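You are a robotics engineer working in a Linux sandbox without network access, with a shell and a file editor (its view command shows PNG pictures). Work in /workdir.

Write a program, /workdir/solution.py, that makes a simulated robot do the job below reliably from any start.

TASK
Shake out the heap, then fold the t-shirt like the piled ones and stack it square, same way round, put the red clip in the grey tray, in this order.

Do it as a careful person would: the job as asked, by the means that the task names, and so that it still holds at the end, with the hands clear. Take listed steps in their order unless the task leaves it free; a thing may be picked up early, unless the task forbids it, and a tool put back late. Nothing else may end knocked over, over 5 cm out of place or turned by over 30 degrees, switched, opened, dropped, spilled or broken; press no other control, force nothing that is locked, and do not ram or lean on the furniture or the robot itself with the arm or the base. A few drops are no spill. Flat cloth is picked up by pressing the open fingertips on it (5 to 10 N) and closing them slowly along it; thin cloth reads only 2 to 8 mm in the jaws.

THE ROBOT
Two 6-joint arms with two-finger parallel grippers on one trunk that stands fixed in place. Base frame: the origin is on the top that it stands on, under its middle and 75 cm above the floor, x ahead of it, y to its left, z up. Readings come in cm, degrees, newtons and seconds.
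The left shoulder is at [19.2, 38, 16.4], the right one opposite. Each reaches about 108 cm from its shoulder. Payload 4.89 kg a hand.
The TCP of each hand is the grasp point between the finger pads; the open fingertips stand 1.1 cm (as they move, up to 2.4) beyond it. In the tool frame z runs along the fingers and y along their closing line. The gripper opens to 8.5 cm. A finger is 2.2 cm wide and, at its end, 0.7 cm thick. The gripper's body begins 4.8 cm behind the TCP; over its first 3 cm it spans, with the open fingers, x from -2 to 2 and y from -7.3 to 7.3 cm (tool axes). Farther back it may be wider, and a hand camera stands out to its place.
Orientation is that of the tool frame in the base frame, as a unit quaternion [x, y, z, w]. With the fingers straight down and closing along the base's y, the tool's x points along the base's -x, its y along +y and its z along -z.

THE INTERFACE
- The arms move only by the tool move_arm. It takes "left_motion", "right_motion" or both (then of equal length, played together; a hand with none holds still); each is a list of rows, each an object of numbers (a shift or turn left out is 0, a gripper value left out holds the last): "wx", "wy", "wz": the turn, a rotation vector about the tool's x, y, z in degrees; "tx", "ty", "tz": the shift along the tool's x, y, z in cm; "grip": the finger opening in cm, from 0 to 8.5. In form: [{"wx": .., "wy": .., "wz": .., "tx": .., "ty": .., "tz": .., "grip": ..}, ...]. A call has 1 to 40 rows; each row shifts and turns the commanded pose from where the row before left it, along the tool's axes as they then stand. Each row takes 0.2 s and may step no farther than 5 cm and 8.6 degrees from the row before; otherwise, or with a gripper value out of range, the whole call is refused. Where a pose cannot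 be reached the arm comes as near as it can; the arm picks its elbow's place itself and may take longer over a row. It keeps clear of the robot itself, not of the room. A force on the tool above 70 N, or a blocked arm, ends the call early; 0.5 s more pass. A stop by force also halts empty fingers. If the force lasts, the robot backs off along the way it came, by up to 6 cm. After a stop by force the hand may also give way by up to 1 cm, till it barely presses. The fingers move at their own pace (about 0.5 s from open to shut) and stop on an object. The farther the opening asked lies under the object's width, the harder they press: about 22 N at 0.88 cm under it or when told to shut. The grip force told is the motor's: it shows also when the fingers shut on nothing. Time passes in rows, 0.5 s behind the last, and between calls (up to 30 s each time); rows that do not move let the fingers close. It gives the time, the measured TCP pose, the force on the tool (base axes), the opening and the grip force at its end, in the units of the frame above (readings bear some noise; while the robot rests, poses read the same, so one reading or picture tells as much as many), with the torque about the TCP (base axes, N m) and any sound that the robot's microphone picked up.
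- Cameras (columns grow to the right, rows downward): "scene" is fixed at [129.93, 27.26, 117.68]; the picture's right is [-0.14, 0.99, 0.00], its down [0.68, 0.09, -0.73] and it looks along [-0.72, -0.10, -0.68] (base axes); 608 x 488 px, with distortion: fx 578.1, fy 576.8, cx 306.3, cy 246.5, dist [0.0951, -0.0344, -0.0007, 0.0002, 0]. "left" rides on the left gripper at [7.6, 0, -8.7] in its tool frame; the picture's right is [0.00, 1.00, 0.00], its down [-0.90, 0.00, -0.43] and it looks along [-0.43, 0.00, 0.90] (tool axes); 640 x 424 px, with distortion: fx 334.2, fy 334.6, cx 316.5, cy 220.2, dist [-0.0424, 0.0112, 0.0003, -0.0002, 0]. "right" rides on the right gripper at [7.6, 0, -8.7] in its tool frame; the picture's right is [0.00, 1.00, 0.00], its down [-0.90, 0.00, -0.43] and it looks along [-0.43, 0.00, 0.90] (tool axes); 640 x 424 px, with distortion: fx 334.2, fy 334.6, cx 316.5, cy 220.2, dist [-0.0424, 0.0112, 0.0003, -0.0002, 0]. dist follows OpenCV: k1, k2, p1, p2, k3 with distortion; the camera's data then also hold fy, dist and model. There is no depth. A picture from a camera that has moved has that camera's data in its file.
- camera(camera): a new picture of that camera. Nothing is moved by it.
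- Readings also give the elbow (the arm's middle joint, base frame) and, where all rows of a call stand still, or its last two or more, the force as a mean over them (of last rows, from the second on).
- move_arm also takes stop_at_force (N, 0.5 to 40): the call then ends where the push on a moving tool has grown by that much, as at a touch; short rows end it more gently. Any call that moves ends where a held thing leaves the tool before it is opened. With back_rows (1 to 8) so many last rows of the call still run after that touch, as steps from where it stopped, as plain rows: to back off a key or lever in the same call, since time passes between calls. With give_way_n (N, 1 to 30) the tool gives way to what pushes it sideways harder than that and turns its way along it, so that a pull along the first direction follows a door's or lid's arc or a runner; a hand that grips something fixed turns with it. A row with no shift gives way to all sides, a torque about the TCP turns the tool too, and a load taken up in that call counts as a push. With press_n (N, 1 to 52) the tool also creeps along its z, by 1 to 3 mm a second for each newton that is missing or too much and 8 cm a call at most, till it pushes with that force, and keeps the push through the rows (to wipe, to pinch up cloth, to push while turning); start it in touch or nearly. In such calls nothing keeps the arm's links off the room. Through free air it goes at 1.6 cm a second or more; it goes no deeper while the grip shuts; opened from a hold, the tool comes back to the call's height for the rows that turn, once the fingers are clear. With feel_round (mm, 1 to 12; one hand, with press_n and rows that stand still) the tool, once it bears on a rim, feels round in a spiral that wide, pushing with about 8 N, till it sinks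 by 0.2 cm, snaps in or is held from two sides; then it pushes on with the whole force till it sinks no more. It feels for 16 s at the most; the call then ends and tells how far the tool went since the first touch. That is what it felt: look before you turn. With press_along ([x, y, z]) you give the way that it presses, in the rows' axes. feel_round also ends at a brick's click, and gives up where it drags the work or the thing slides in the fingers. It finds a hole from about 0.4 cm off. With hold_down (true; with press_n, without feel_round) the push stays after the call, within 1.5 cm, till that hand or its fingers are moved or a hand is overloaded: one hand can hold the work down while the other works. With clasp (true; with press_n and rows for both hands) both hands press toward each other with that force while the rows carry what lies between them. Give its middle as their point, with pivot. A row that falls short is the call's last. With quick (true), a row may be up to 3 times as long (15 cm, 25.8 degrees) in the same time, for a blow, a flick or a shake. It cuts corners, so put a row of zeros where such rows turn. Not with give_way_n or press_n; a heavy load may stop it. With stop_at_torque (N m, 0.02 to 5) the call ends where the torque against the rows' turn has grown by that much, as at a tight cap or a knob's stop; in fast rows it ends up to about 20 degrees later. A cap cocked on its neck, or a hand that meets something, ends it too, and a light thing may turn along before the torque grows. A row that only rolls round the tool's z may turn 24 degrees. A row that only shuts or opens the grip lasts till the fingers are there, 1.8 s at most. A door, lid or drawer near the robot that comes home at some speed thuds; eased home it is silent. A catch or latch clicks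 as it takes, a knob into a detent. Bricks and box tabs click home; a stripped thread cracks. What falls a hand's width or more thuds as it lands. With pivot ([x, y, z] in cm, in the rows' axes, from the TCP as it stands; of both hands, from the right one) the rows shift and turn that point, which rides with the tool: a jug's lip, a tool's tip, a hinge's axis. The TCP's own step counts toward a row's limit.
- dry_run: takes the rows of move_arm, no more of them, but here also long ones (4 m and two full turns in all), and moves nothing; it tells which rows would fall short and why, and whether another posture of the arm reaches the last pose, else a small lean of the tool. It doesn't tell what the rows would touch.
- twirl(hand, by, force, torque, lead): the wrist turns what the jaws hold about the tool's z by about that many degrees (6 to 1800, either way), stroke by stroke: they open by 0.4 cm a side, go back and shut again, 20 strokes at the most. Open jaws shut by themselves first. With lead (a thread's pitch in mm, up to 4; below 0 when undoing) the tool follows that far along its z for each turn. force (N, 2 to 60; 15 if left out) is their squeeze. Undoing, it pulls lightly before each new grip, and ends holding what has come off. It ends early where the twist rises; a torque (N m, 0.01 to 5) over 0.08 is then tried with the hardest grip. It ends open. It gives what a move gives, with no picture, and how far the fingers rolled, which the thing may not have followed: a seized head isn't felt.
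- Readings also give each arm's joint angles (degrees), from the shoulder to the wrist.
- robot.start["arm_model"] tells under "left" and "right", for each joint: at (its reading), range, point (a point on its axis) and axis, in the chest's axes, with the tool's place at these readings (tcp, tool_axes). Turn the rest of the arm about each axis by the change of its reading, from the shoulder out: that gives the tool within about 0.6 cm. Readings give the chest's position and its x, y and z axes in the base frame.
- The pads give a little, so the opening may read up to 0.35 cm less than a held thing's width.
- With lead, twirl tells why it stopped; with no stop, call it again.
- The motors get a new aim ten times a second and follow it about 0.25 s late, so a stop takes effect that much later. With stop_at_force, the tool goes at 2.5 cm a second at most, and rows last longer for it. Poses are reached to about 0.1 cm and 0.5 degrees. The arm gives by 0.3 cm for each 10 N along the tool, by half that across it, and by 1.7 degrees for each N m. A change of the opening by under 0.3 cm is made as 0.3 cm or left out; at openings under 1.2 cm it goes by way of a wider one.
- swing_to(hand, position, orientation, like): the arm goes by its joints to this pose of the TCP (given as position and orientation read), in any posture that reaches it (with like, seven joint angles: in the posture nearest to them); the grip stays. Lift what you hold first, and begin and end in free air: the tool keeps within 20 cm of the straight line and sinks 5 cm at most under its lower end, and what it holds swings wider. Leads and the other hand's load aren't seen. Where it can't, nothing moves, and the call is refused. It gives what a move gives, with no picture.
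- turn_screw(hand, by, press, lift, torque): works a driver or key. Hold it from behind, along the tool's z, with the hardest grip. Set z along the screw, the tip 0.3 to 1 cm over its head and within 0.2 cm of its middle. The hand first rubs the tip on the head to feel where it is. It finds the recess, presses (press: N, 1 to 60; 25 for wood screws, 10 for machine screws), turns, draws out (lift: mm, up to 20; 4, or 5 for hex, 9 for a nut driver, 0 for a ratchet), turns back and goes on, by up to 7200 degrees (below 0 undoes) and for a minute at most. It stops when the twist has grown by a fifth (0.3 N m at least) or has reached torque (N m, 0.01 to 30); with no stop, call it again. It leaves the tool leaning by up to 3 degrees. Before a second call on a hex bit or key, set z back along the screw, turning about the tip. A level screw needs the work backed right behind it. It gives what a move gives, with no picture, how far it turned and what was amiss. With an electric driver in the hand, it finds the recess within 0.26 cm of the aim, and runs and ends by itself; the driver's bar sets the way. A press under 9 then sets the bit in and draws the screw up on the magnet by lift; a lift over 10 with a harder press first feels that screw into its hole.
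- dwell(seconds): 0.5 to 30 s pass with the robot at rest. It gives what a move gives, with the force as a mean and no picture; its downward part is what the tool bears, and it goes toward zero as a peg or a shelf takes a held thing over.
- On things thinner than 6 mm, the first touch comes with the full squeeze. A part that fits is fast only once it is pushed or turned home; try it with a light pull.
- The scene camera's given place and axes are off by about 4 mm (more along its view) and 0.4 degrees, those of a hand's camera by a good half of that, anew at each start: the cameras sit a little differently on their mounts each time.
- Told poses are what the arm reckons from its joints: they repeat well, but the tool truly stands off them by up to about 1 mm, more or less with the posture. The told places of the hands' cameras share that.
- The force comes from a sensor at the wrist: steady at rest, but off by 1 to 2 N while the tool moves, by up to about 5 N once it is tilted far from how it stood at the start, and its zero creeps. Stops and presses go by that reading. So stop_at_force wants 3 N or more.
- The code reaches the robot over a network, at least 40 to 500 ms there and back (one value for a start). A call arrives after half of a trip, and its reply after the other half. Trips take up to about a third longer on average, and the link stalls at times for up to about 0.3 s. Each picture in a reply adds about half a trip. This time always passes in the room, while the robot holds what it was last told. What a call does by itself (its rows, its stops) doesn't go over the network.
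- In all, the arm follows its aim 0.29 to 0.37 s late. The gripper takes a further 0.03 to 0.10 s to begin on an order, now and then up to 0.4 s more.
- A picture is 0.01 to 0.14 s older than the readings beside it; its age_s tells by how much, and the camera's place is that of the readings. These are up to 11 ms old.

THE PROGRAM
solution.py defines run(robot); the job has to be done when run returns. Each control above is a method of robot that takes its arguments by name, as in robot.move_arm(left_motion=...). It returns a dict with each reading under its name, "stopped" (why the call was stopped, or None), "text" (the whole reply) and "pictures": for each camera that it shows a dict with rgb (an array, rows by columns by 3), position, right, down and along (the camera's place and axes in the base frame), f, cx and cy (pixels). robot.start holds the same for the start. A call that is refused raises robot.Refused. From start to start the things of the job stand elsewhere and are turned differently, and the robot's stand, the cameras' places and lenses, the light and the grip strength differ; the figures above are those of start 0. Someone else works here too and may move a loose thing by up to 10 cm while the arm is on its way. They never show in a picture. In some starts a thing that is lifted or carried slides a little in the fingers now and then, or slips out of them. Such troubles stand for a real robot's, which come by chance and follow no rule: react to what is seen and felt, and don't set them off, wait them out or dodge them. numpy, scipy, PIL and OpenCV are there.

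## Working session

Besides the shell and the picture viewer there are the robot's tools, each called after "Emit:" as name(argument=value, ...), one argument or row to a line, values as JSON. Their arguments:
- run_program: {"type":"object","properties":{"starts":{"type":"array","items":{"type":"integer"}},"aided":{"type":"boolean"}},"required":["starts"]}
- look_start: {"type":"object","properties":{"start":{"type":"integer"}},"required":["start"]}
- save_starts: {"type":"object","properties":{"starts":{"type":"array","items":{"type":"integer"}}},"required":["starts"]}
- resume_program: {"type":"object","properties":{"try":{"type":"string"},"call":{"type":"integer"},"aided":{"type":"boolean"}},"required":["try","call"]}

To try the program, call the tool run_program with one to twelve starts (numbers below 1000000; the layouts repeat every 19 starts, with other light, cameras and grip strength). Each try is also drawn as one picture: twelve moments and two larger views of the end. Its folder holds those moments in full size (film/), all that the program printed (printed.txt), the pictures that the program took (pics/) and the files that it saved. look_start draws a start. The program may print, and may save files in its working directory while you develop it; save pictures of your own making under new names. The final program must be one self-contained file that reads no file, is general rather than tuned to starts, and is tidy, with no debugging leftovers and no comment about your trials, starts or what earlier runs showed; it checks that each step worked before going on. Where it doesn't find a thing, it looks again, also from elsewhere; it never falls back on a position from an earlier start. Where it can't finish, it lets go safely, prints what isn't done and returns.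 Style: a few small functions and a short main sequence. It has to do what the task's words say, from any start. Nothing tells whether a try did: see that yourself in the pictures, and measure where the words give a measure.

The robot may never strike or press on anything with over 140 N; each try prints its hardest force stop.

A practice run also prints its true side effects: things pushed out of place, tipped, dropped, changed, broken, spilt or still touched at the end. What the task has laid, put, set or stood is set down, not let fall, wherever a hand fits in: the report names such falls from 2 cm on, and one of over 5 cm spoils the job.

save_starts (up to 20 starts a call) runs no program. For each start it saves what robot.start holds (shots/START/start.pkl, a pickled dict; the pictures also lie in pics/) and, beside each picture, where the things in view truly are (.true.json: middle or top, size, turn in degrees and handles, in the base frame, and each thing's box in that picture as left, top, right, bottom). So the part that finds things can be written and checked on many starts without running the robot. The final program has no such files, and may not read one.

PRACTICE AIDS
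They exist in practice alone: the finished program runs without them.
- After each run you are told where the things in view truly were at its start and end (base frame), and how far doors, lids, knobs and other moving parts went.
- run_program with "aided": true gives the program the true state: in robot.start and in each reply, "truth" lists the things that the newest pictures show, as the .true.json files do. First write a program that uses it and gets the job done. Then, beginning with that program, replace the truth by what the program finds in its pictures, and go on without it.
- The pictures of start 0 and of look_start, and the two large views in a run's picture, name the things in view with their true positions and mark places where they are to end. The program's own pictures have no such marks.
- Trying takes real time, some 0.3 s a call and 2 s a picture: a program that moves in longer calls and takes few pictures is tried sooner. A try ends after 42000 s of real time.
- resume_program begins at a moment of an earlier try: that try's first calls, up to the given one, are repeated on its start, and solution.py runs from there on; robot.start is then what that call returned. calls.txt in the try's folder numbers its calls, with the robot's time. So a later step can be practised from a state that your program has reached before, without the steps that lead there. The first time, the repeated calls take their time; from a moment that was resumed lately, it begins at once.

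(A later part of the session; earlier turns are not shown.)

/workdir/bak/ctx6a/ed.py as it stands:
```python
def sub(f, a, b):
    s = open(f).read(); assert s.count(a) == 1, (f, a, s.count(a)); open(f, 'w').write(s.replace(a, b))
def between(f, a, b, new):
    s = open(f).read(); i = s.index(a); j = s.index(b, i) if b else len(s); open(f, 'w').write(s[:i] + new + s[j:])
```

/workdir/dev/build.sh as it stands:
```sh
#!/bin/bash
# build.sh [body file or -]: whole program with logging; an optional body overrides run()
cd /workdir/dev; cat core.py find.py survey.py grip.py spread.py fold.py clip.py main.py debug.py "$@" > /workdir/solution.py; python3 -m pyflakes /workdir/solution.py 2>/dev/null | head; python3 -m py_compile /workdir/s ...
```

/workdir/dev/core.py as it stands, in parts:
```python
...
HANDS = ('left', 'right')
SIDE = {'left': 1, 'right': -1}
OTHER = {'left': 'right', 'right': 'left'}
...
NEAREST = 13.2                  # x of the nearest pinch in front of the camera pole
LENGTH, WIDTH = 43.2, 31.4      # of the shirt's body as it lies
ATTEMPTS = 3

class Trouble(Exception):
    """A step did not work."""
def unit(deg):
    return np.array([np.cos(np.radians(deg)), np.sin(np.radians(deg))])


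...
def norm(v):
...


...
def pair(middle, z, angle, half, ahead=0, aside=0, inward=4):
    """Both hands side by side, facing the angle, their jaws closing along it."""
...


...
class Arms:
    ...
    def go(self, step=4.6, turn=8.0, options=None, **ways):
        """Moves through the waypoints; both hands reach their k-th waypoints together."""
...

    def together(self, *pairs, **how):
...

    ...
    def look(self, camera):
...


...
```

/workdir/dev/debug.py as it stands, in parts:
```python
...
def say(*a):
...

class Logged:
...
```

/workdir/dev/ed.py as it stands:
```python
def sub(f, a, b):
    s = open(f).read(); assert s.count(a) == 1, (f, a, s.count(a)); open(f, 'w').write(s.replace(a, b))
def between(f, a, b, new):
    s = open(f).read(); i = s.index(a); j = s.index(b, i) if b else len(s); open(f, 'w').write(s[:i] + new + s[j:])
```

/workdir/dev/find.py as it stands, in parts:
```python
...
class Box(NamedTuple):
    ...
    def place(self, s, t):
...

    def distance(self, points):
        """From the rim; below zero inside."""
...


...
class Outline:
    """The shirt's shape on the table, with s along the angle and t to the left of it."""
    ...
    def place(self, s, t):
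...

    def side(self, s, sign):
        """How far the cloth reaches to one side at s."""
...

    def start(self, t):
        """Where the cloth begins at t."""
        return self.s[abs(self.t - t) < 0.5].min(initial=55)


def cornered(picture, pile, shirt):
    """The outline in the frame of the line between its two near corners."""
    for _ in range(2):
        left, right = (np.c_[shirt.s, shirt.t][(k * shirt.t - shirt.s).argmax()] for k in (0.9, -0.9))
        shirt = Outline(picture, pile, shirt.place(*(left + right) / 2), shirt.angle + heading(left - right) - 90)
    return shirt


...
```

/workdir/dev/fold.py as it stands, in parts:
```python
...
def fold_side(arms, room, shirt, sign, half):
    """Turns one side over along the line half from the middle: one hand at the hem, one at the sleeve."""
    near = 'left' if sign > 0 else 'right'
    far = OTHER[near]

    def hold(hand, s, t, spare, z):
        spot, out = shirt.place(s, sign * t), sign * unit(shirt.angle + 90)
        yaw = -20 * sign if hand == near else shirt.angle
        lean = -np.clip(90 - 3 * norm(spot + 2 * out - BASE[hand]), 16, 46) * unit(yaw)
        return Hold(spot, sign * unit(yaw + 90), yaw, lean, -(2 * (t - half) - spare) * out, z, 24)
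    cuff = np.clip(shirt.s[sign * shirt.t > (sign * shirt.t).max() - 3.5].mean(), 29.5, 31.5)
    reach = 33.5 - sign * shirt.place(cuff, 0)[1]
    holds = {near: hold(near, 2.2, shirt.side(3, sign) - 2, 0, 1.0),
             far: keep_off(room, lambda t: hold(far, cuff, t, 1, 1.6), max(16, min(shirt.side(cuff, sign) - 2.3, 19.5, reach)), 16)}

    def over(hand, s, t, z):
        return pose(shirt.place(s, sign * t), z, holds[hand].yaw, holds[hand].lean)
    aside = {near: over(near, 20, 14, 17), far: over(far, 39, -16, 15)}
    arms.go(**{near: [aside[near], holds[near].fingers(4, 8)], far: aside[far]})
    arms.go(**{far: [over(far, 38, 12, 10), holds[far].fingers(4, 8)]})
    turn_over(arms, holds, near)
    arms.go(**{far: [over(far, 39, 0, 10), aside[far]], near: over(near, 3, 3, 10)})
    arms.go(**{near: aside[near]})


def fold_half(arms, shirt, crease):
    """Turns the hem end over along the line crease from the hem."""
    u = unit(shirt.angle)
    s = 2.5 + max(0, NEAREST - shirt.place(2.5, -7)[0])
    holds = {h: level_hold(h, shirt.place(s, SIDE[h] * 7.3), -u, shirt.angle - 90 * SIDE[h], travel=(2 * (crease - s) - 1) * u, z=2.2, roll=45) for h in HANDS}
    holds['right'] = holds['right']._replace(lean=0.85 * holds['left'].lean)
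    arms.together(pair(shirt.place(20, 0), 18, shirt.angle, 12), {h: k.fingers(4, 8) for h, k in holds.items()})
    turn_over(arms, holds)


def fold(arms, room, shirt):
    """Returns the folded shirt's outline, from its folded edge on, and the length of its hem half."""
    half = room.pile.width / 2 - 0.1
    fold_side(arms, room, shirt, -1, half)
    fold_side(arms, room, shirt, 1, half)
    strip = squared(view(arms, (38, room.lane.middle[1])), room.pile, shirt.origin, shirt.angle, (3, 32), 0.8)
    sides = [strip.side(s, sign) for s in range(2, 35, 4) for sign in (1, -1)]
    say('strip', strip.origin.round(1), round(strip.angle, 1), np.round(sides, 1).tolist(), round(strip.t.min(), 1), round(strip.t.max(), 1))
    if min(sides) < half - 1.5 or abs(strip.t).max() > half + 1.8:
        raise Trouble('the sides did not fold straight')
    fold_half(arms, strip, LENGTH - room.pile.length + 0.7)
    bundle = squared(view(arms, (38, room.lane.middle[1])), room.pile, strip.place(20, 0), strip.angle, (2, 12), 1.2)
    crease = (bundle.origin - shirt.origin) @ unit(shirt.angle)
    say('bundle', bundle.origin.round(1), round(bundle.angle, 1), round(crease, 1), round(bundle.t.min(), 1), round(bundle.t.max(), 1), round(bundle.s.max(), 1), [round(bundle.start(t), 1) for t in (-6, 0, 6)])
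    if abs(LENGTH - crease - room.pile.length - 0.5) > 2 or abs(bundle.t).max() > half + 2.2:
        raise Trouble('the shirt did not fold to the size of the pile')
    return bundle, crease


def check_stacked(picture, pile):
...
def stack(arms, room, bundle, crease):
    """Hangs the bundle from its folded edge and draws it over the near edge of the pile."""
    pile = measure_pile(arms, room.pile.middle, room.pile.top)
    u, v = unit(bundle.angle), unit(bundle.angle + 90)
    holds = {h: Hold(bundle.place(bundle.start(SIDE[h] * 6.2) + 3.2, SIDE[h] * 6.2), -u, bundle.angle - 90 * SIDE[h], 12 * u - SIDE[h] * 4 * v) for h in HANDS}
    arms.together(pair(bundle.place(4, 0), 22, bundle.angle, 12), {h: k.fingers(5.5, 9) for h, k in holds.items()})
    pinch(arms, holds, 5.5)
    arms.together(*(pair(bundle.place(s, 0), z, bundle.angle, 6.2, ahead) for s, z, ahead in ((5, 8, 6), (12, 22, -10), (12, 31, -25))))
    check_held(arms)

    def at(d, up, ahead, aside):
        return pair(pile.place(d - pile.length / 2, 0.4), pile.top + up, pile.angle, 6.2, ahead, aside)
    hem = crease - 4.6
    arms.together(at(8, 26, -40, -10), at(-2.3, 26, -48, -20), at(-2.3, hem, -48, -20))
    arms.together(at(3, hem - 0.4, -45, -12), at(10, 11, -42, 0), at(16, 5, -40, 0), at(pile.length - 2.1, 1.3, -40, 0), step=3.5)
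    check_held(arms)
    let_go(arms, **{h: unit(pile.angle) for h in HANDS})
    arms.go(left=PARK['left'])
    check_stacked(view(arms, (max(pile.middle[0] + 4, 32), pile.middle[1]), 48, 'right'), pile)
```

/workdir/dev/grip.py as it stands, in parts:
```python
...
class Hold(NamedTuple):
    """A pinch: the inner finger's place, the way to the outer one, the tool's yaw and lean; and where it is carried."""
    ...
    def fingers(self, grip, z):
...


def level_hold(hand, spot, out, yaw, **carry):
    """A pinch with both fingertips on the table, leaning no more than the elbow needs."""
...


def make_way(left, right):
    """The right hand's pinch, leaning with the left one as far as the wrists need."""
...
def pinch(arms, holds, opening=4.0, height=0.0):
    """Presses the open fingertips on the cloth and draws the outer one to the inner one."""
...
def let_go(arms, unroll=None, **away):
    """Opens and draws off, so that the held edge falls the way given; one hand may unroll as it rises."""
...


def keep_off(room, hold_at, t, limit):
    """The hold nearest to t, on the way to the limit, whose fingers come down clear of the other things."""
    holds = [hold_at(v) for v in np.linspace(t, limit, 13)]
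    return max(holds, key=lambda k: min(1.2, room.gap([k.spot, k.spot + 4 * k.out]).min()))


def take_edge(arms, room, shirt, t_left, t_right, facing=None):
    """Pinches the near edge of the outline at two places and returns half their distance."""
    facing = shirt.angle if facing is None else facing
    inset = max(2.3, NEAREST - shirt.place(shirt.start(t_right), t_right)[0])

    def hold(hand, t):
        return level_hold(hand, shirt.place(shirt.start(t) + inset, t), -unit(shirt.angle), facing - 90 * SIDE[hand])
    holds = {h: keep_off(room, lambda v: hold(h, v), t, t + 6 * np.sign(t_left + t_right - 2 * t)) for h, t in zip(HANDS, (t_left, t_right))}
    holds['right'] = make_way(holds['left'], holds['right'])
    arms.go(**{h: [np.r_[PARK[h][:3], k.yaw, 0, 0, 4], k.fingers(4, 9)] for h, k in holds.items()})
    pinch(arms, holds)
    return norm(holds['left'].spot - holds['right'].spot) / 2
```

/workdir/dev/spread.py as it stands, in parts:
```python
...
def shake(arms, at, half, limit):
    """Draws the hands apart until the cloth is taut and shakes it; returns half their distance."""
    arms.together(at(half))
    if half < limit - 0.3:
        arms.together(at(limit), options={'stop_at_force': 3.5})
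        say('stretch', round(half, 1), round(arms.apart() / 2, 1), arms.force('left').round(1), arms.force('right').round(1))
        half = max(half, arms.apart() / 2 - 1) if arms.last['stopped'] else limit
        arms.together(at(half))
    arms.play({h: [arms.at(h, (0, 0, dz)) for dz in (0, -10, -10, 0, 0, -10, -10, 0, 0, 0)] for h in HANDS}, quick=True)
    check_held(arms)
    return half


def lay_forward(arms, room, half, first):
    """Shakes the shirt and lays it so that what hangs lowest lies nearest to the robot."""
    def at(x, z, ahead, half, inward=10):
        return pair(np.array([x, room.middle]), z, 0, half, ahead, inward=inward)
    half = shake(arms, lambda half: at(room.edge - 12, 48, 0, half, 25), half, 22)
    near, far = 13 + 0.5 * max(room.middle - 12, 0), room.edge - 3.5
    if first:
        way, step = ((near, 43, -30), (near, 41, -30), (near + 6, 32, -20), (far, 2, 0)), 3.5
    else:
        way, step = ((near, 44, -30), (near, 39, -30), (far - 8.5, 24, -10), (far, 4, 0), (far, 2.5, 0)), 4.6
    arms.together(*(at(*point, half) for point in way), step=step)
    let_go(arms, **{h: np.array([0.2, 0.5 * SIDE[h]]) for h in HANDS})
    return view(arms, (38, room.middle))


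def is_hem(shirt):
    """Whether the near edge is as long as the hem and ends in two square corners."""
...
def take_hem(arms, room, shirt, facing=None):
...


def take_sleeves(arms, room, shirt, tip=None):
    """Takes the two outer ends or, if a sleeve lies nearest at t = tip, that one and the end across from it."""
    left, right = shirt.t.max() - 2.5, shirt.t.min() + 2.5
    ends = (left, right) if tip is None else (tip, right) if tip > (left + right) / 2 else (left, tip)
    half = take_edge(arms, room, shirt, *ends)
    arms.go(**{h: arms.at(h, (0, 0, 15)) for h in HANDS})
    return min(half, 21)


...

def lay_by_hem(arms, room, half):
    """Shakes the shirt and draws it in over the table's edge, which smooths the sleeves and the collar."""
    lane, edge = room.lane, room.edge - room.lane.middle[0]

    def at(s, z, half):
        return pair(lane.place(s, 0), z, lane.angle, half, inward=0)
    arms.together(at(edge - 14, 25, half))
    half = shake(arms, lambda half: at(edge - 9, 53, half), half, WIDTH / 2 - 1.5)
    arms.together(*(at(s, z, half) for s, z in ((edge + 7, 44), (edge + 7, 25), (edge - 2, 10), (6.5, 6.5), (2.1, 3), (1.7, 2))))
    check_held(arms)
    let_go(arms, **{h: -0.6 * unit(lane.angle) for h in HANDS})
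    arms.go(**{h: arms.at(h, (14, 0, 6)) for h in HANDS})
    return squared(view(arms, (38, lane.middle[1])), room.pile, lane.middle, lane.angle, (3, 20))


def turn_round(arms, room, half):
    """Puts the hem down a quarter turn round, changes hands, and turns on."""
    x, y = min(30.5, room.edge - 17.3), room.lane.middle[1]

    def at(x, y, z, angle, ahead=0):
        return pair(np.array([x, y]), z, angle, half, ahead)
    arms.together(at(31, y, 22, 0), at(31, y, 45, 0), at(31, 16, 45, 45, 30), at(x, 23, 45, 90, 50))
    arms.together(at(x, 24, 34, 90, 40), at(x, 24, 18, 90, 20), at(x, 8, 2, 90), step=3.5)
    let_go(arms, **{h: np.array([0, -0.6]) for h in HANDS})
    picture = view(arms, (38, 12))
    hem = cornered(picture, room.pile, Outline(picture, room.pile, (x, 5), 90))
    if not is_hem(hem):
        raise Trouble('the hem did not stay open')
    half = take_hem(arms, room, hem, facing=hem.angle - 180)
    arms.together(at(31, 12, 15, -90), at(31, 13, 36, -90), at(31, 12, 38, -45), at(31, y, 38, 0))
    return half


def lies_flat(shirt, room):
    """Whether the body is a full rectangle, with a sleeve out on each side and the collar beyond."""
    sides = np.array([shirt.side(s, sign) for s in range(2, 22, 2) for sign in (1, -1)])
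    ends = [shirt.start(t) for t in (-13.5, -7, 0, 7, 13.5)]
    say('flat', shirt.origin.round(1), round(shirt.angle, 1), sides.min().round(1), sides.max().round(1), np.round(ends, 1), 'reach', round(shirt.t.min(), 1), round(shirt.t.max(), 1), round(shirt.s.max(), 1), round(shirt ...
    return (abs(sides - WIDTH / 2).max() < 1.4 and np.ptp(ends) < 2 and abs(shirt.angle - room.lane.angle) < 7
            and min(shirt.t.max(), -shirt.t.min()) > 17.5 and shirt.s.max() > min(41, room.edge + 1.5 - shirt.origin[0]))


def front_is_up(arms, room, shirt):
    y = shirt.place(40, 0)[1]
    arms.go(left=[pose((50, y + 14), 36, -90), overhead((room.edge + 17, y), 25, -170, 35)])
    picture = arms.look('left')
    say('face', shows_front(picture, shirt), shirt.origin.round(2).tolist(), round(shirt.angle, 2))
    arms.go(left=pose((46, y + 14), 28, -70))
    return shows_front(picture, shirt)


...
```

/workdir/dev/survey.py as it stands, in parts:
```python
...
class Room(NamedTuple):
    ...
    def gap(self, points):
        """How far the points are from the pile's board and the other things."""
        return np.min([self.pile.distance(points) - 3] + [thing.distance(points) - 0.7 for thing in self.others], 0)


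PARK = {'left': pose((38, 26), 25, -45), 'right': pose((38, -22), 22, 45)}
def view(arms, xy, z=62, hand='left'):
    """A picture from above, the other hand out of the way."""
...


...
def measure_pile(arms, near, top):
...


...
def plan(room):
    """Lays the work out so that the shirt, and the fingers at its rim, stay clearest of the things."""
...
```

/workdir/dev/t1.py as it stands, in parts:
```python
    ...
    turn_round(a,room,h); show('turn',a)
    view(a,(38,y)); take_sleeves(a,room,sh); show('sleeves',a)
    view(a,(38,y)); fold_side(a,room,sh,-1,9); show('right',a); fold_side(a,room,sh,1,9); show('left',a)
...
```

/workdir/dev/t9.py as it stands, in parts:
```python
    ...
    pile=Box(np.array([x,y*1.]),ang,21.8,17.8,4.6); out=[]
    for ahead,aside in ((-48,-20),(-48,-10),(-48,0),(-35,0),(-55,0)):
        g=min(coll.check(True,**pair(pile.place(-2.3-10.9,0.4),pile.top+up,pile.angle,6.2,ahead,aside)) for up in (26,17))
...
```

```bash
cd /workdir/dev && cat > e6.py <<'EOF'
from ed import *
sub('survey.py', "        return np.min([self.pile.distance(points) - 3] + [", "        board = self.pile._replace(length=self.pile.length + 6, width=self.pile.width + 6)\n        return np.min([board.distance(points)] + [")
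sub('find.py', '''        return self.s[abs(self.t - t) < 0.5].min(initial=55)
''', '''        return self.s[abs(self.t - t) < 0.5].min(initial=55)

    def end(self, t):
        return self.s[abs(self.t - t) < 0.5].max(initial=-12)

    def corner(self, sign):
        """The near corner on one side."""
        return np.c_[self.s, self.t][(0.9 * sign * self.t - self.s).argmax()]
''')
sub('find.py', "left, right = (np.c_[shirt.s, shirt.t][(k * shirt.t - shirt.s).argmax()] for k in (0.9, -0.9))", "left, right = shirt.corner(1), shirt.corner(-1)")
between('grip.py', 'def take_edge(', None, '''def take_edge(arms, room, shirt, t_left, t_right, facing=None, far=()):
    """Pinches the near edge of the outline, or with the far hands its far edge; returns half their distance."""
    facing = shirt.angle if facing is None else facing
    inset = max(2.3, NEAREST - shirt.place(shirt.start(t_right), t_right)[0])

    def hold(hand, t):
        s = shirt.start(t) + inset
        if hand in far:
            s = min(max(s, shirt.end(t) - 2), room.edge - 3.5 - shirt.place(0, t)[0])
        return level_hold(hand, shirt.place(s, t), -unit(shirt.angle), facing - 90 * SIDE[hand])
    holds = {h: keep_off(room, lambda v: hold(h, v), t, t + 6 * np.sign(t_left + t_right - 2 * t)) for h, t in zip(HANDS, (t_left, t_right))}
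    if any(clearance(room, k) < 0.2 or k.spot[0] > room.edge - 1.5 for k in holds.values()):
        raise Trouble('there is no room for the fingers')
    holds['right'] = make_way(holds['left'], holds['right'])
    arms.go(**{h: [np.r_[PARK[h][:3], np.clip(k.yaw, -150, 150), 0, 0, 4], k.fingers(4, 9)] for h, k in holds.items()})
    pinch(arms, holds)
    return norm(holds['left'].spot - holds['right'].spot) / 2
''')
between('grip.py', 'def keep_off(', 'def take_edge(', '''def clearance(room, hold):
    return room.gap([hold.spot, hold.spot + 4 * hold.out]).min()


def keep_off(room, hold_at, t, limit):
    """The hold nearest to t, on the way to the limit, whose fingers come down clear of the other things."""
    return max(map(hold_at, np.linspace(t, limit, 13)), key=lambda hold: min(1.2, clearance(room, hold)))


''')
sub('spread.py', "options={'stop_at_force': 3.5})", "step=0.35, options={'stop_at_force': 3.2})")
sub('spread.py', "(near + 6, 32, -20), (far, 2, 0)), 3.5", "(near + 6, 32, -20), (far, 2, 0)), 3.5")
sub('spread.py', "(far - 8.5, 24, -10), (far, 4, 0), (far, 2.5, 0)), 4.6", "(far - 8.5, 24, -10), (far, 4, 0)), 4.6")
sub('spread.py', "arms.together(*(at(*point, half) for point in way), step=step)", "arms.together(*(at(*point, half) for point in way), at(far - 3.5, 2, 0, half), step=step)")
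between('spread.py', 'def take_sleeves(', 'def lay_by_hem(', '''def take_sleeves(arms, room, shirt, slantwise=False):
    """Takes the two outer ends or, of a shirt that lies slantwise, the near sleeve and the end across from it."""
    ends, far = {'left': shirt.t.max() - 2.5, 'right': shirt.t.min() + 2.5}, HANDS
    if slantwise:
        middle = sum(ends.values()) / 2
        hand = max(HANDS, key=lambda h: (shirt.corner(SIDE[h]) - (0, middle)) @ (-1, 0.9 * SIDE[h]))
        ends[hand], far = shirt.corner(SIDE[hand])[1] - 2.5 * SIDE[hand], [OTHER[hand]]
    half = take_edge(arms, room, shirt, *ends.values(), far=far)
    arms.go(**{h: arms.at(h, (0, 0, 15)) for h in HANDS})
    return min(half, 21)


def find_hem(arms, room, half, first):
    """From two far ends in the hands to the two corners of the hem."""
    for lays_left in range(1 + first, -1, -1):
        picture = lay_forward(arms, room, half, first)
        shirt = Outline(picture, room.pile, (10, room.middle), 0)
        hem = cornered(picture, room.pile, shirt)
        if is_hem(hem) and abs(hem.angle) < 32 and shirt.area > 640:
            return take_hem(arms, room, hem)
        if not lays_left or shirt.area < (550 if first else 680):
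            break
        half, first = take_sleeves(arms, room, shirt, first), False
    raise Trouble('the hem did not come to lie open')


''')
sub('spread.py', "facing=hem.angle - 180)", "facing=max(hem.angle - 180, -100))")
between('spread.py', 'def lies_flat(', 'def front_is_up(', '''def lies_flat(shirt, room):
    """Whether the body is a full rectangle, with the sleeves and the collar beyond it."""
    sides = np.array([[shirt.side(s, sign) for sign in (1, -1)] for s in range(2, 34, 2)]) - WIDTH / 2
    ends = [shirt.start(t) for t in (-13.5, -7, 0, 7, 13.5)]
    say('flat', shirt.origin.round(1), round(shirt.angle, 1), sides.min().round(1), sides[:10].max().round(1), np.round(ends, 1), 'reach', round(shirt.t.min(), 1), round(shirt.t.max(), 1), round(shirt.s.max(), 1), round(shirt.area))
    return (sides.min() > -1.4 and sides[:10].max() < 1.4 and sides.max() > 1.5 and np.ptp(ends) < 2
            and abs(shirt.angle - room.lane.angle) < 7 and shirt.s.max() > min(41, room.edge + 1.5 - shirt.origin[0]))


''')
between('fold.py', "    holds = {near: hold(near, 2.2", "\n    def over(", '''    t = max(13.5, min(shirt.side(cuff, sign) - 2.3, 19.5, max(reach, 16)))
    holds = {near: hold(near, 2.2, shirt.side(3, sign) - 2, -TAPER, 1.0), far: keep_off(room, lambda v: hold(far, cuff, v, 1, 1.6), t, min(t, 16))}
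''')
sub('core.py', "ATTEMPTS = 3", "ATTEMPTS = 4\nTAPER = 0")
EOF
python3 e6.py; cat > b2.py <<'EOF'
def run(robot):
    arms = Arms(Logged(robot))
    room = plan(Room(50.2, Box(np.array([29.9, -20.0]), 2, 21.8, 17.8, 4.6), []))
    bundle = Shape((32.5, 14.2), -0.9)
    crease = 21.2
    pile = measure_pile(arms, room.pile.middle, room.pile.top)
    u, v = unit(bundle.angle), unit(bundle.angle + 90)
    holds = {h: Hold(bundle.place(3.2, SIDE[h] * 6.2), -u, bundle.angle - 90 * SIDE[h], 12 * u - SIDE[h] * 4 * v) for h in HANDS}
    arms.together(pair(bundle.place(4, 0), 22, bundle.angle, 12), {h: k.fingers(5.5, 9) for h, k in holds.items()})
    pinch(arms, holds, 5.5)
    arms.together(*(pair(bundle.place(s, 0), z, bundle.angle, 6.2, ahead) for s, z, ahead in ((5, 8, 6), (12, 22, -10), (12, 31, -25))))
    arms.look('scene')
    def at(d, up, ahead, aside):
        return pair(pile.place(d - pile.length / 2, 0.4), pile.top + up, pile.angle, 6.2, ahead, aside)
    hem = crease - 4.6
    arms.together(at(8, 26, -40, 0), at(-2.3, 26, -48, 0)); arms.look('scene')
    arms.together(at(-2.3, hem, -48, 0)); arms.look('scene')
    arms.together(at(3, hem - 0.4, -45, 0), at(10, 11, -42, 0), at(16, 5, -40, 0), at(pile.length - 2.1, 1.3, -40, 0), step=3.5); arms.look('scene')
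    let_go(arms, **{h: unit(pile.angle) for h in HANDS})
    arms.go(left=PARK['left'])
    check_stacked(view(arms, (max(pile.middle[0] + 4, 32), pile.middle[1]), 48, 'right'), pile)
def Shape(o, a): return Box(np.array(o), a, 0, 0)
EOF
./build.sh b2.py; cat crop.py; grep -n '^room' ../runs/038_start68/log.txt; sed -n '/^bundle/=' ../runs/038_start68/log.txt; grep -B3 '^bundle' ../runs/038_start68/log.txt | cut -c1-60
```

```text
import sys, json, os, cv2, numpy as np
sys.path.insert(0,'/workdir/dev'); from orth import load
# crop.py cols width x0 x1 y0 y1 z1 files : crops of scene pictures round a box -> view/b.png
cols, w = int(sys.argv[1]), int(sys.argv[2]); x0, x1, y0, y1, z1 = map(float, sys.argv[3:8]); ims = []
for f in sys.argv[8:]:
    c = load(f); uv = c.project([(x, y, z) for x in (x0, x1) for y in (y0, y1) for z in (0, z1)])
    a = np.maximum(uv.min(0), 0).astype(int); b = uv.max(0).astype(int)
    im = c.rgb[a[1]:b[1], a[0]:b[0], ::-1].astype(float); im = np.clip(im * 200 / np.percentile(im[..., 1], 90), 0, 255).astype(np.uint8)
    im = cv2.resize(im, (w, int(w * im.shape[0] / im.shape[1])), interpolation=cv2.INTER_CUBIC)
    cv2.putText(im, f.split('/')[1].split('_')[-1] + ' ' + os.path.basename(f)[:3], (3, 14), 0, 0.45, (0, 255, 255), 1); ims.append(im)
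h = max(i.shape[0] for i in ims); ims = [cv2.copyMakeBorder(i, 0, h - i.shape[0], 0, 0, 0) for i in ims]
while len(ims) % cols: ims.append(ims[0] * 0)
cv2.imwrite('/workdir/view/b.png', np.vstack([np.hstack(ims[i:i + cols]) for i in range(0, len(ims), cols)]))
13:room 50.2 [ 29.9 -20.2] [ 2.1 21.9 17.7  4.5] (array([11.4, 13. ]), 2) 16.0
111
[95] t=204 L56.5,20.4,12.8 F1 w3.04 R56.2,6.0,12.7 F-0 w2.96
[96] t=210 L41.0,12.9,51.0 F0 w8.51 R38.1,-22.0,24.4 F0 w2.9
[97] look left [[[50,8,2],[54,16,-2],[46,18,1],[48,12,2]],0.
bundle [32.5 14.2] -0.9 21.2 -9.0 8.8 21.0 [np.float64(-0.2)
```

Emit:
resume_program(
  try="038_start68",
  call=97,
  aided=true,
)

```text
start 68: the program ran to its end; ended at 242 s after 18 calls; force stops 0; side effects: none; picture: runs/039_start68/film.png
truly, at the start (base frame, cm): teal t-shirt middle [26.9, 15.1, 3.7], its own corners (two of the hem, then the upper outer ends) [[18.9, 15.1, 0.2], [26.3, 16.3, 0.1], [31.8, 5.7, 0.1], [21.5, 23.3, 0.1]], the middle of its top edge [35.2, 13.8, 0.5], 19% lying open; red clip middle [42.3, 54.4, 1.4], turned -78.0 degrees; grey tray top [26.1, 47.3, 1.0], turned 100.0 degrees; washcloth middle [17.0, 64.8, 2.2], its own corners [[18.1, 69.6, 0.3], [10.9, 60.8, 0.3], [20.4, 62.7, 3.9], [26.3, 71.8, 0.3]], 28% lying open; folded teal t-shirt middle [29.8, -20.1, 3.7], turned 92.0 degrees; clip tray middle [26.1, 47.3, 2.0], turned 100.0 degrees; folded teal t-shirt middle [29.9, -19.4, 1.6], turned 90.0 degrees; stock board middle [30.5, -19.6, 0.3], turned 91.0 degrees; returns board middle [31.3, 48.3, 0.3], turned 100.0 degrees
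truly, at the end (base frame, cm): teal t-shirt middle [30.3, -20.1, 6.1], its own corners (two of the hem, then the upper outer ends) [[22.1, -26.4, 5.5], [18.9, -16.9, 6.0], [25.9, -15.3, 5.9], [24.4, -22.8, 6.6]], the middle of its top edge [19.7, -19.9, 5.4], 28% lying open; red clip middle [42.3, 54.4, 1.4], turned -78.0 degrees; grey tray top [26.1, 47.3, 1.0], turned 100.0 degrees; folded teal t-shirt middle [29.8, -20.1, 3.7], turned 92.0 degrees; clip tray middle [26.1, 47.3, 2.0], turned 100.0 degrees; returns board middle [31.3, 48.3, 0.3], turned 100.0 degrees; folded teal t-shirt middle [29.9, -19.4, 1.6], turned 90.0 degrees; stock board middle [30.5, -19.6, 0.3], turned 91.0 degrees; right drawer of the table middle [30.2, 39.0, -9.5], slid to 0.0 (shut 0.0, open 31.0)
truly, parts that move: left drawer of the table slides from 0 (shut) to 310 (open) mm: 0 at the start, 0 to 0 on the way, 0 at the end; right drawer of the table slides from 0 (shut) to 310 (open) mm: 0 at the start, 0 to 0 on the way, 0 at the end; brown mailer left outer wall turns from 90 (shut) to 0 (open) degrees: -0 at the start, -0 to -0 on the way, -0 at the end; brown mailer left inner wall turns from 90 (shut) to 0 (open) degrees: 0 at the start, 0 to 0 on the way, 0 at the end; brown mailer left front ear turns from 90 (shut) to 0 (open) degrees: -0 at the start, -0 to -0 on the way, -0 at the end; brown mailer front wall turns from 90 (shut) to 0 (open) degrees: 0 at the start, 0 to 0 on the way, 0 at the end; brown mailer right outer wall turns from 90 (shut) to 0 (open) degrees: -0 at the start, -0 to -0 on the way, -0 at the end; brown mailer right inner wall turns from 90 (shut) to 0 (open) degrees: 0 at the start, 0 to 0 on the way, 0 at the end
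```

```bash
cd /workdir; grep -e look -e beyond runs/039_start68/log.txt | cut -c1-100; S=$(ls runs/039_start68/pics/*scene.png | tail -4); python3 dev/crop.py 1 300 35 55 0 30 36 $(echo $S | cut -d' ' -f1); cp view/b.png view/b0.png; python3 dev/crop.py 3 330 12 44 -34 -6 34 $(echo $S | cut -d' ' -f2-); python3 dev/orth.py 2 12 46 -38 -4 0.1 6 $(ls runs/038_start68/pics/*right.png | tail -1) $(ls runs/039_start68/pics/*right.png | tail -1); python3 - <<'EOF'
import cv2,numpy as np
ims=[cv2.imread('/workdir/view/'+f) for f in ('b0.png','b.png','a.png')]
top=np.hstack([cv2.resize(i,(int(i.shape[1]*380/i.shape[0]),380)) for i in ims[:2]])
b=cv2.copyMakeBorder(ims[2],0,0,0,max(0,top.shape[1]-ims[2].shape[1]),0)
cv2.imwrite('/workdir/view/a.png',np.vstack([top,b[:,:top.shape[1]]]))
EOF
```

```text
[2] look right [[[50,8,2],[54,16,-2],[46,18,1],[48,12,2]],0.24]
[8] look scene [[[44,8,14],[44,17,11],[44,19,18],[43,12,16]],0.09]
[10] look scene [[[17,-26,13],[18,-17,10],[17,-16,18],[16,-22,16]],0.09]
[12] look scene [[[16,-26,4],[16,-17,1],[16,-16,8],[15,-23,7]],0.09]
[14] look scene [[[22,-26,6],[19,-17,6],[26,-15,6],[24,-23,7]],0.27]
[18] look right [[[22,-26,6],[19,-17,6],[26,-15,6],[24,-23,7]],0.28]
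beyond [ 1.  -0.1  1.8  0.6]
```

View /workdir/view/a.png

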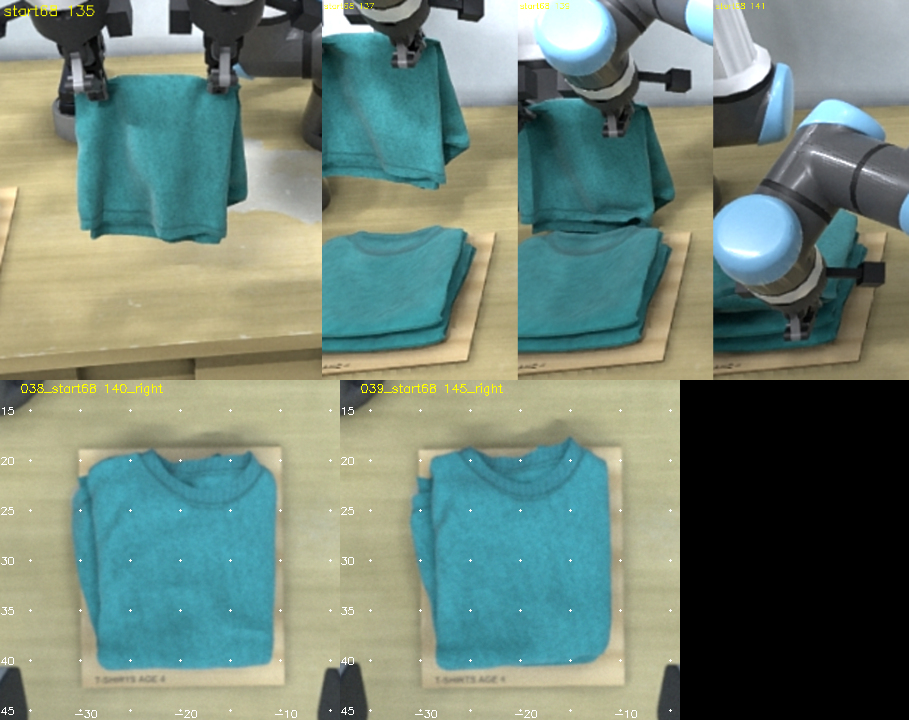

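```bash
cd /workdir/dev && cat > e7.py <<'EOF'
from ed import *
sub('core.py', "\nTAPER = 0", "")
sub('fold.py', "- 2, -TAPER, 1.0)", "- 2, -1.4, 1.0)")
sub('fold.py', "half = room.pile.width / 2 - 0.1", "half = room.pile.width / 2")
sub('fold.py', "min(sides) < half - 1.5", "min(sides) < half - 2.4")
sub('fold.py', "SIDE[h] * 7.3)", "SIDE[h] * 6.1)")
sub('fold.py', "lean=0.85 * holds['left'].lean)", "lean=holds['left'].lean + 7 * unit(shirt.angle + 90))")
sub('fold.py', "at(8, 26, -40, -10), at(-2.3, 26, -48, -20), at(-2.3, hem, -48, -20))", "at(8, 26, -42, -4), at(-2.3, 26, -48, -4), at(-2.3, hem, -48, -4))")
sub('fold.py', "at(3, hem - 0.4, -45, -12)", "at(3, hem - 0.4, -45, -2)")
sub('t1.py', "take_sleeves(a,room,sh); show", "take_sleeves(a,room,sh); show")
EOF
python3 e7.py; ./build.sh; python3 t1.py | cut -c1-330; sed -i 's/((-48,-20),(-48,-10),(-48,0),(-35,0),(-55,0))/((-48,-4),)/' t9.py; python3 t9.py | head -12 | tr '\n' ';'
```

```text
layout 4
    take [(2.4, '1/6', 'r.bar-foot', 'L[11,25,0,-90,0,30]', 'R[11,-3,0,90,0,6]')]
    half [(2.0, '3/3', 'r.bar-foot', 'L[12,17,0,-90,0,12]', 'R[12,5,0,90,0,19]'), (1.9, '1/6', 'r.bar-foot', 'L[12,17,0,-90,0,12]', 'R[12,5,0,90,0,19]')]
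layout 5
    half [(2.2, '20/20', 'r.bar-pole', 'L[12,15,8,-90,0,9]', 'R[12,3,8,90,0,15]'), (2.2, '1/1', 'r.bar-pole', 'L[12,15,5,-90,0,8]', 'R[12,3,5,90,0,15]'), (1.9, '3/3', 'r.bar-foot', 'L[12,15,0,-90,0,8]', 'R[12,3,0,90,0,15]'), (1.7, '1/6', 'r.bar-foot', 'L[12,15,0,-90,0,8]', 'R[12,3,0,90,0,15]')]
layout 13
    left [(2.2, '5/5', 'l.w3-r.w2', 'L[15,13,10,-20,-44,24]', 'R[43,16,10,7,-19,22]')]
layout 14
    hem [(2.2, '4/5', 'r.bar-pole', 'L[11,27,6,-89,-13,29]', 'R[11,-1,6,91,0,0]')]
    take [(2.4, '3/3', 'r.bar-foot', 'L[11,27,1,-89,-1,34]', 'R[12,-1,0,91,0,10]'), (2.3, '1/6', 'r.bar-foot', 'L[11,27,0,-89,-1,34]', 'R[12,-1,0,91,0,10]')]
    left [(2.1, '6/6', 'l.w3-r.cam', 'L[13,13,10,-20,-43,23]', 'R[42,10,10,1,-16,24]')]
    half [(2.4, '3/3', 'r.bar-foot', 'L[12,19,0,-89,0,18]', 'R[12,7,0,91,0,25]'), (2.3, '1/6', 'r.bar-foot', 'L[12,19,0,-89,0,18]', 'R[12,7,0,91,0,25]')]
28 -30 5 2l.fing-r.shoulder;31 -30 -6 4;29 -29 -4 3;33 -28 3 6;32 -27 -6 5;31 -27 19 5;30 -27 14 5;31 -25 -2 6;29 -23 -11 4;28 -23 -11 3;26 -21 13 5;27 -21 14 6;
```

```bash
cd /workdir/dev && cat > e8.py <<'EOF'
from ed import *
sub('fold.py', "    hem = crease - 4.6\n", "    hem, lean = crease - 4.6, np.clip(1.5 * (pile.middle[1] + 23), -10, -3)\n")
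sub('fold.py', "at(8, 26, -42, -4), at(-2.3, 26, -48, -4), at(-2.3, hem, -48, -4))", "at(8, 26, -42, lean), at(-2.3, 26, -48, lean), at(-2.3, hem, -48, lean))")
sub('fold.py', "at(3, hem - 0.4, -45, -2)", "at(3, hem - 0.4, -45, lean / 2)")
EOF
python3 e8.py; ./build.sh && python3 mock.py 038_start68 && grep -v '^\[' /tmp/mock/log.txt | cut -c1-100 | sed -n '3,16p'; cp *.py ../bak/ctx6a/
```

```text
room 50.2 [ 29.8 -20.2] [ 2.2 22.  17.7  4.4] (array([11.4, 13. ]), 2) 16.0
tip [39.7 17.  44.8] 23.7
tip [40.7  5.1 23.6] 45.1
hem [36.4 12.1] 27.0 21.0 [-0.  -3.  -7.2 -5.4 -1.6] [-0.4  -0.16 -0.42 -0.75] 721
stretch 18.7 22.0 [0. 0. 0.] [0. 0. 0.]
hem [24.2 13.5] 10.8 15.7 [-0.4 -0.6 -0.8 -0.6 -0. ] [-0.1   0.1  -0.09  0.11] 900
flat [11.4 13.5] 1.3 -0.3 0.3 [ 0.4  0.2 -0.  -0.  -0.2] reach -20.0 19.6 42.2 1314
neckline 204 0.002
face False [11.38, 13.53] 1.26
neckline 204 0.002
strip [11.  14.8] -0.9 [7.8, 8.0, 8.0, 8.2, 8.2, 8.2, 8.4, 8.4, 8.4, 8.6, 8.4, 8.6, 8.4, 8.6, 8.4, 8
bundle [32.5 14.2] -0.9 21.2 -9.0 8.8 21.0 [np.float64(-0.2), np.float64(-0.0), np.float64(0.4)]
pile ends 0.058 0.016
beyond [0.2 0.  1.6 1.2]
```

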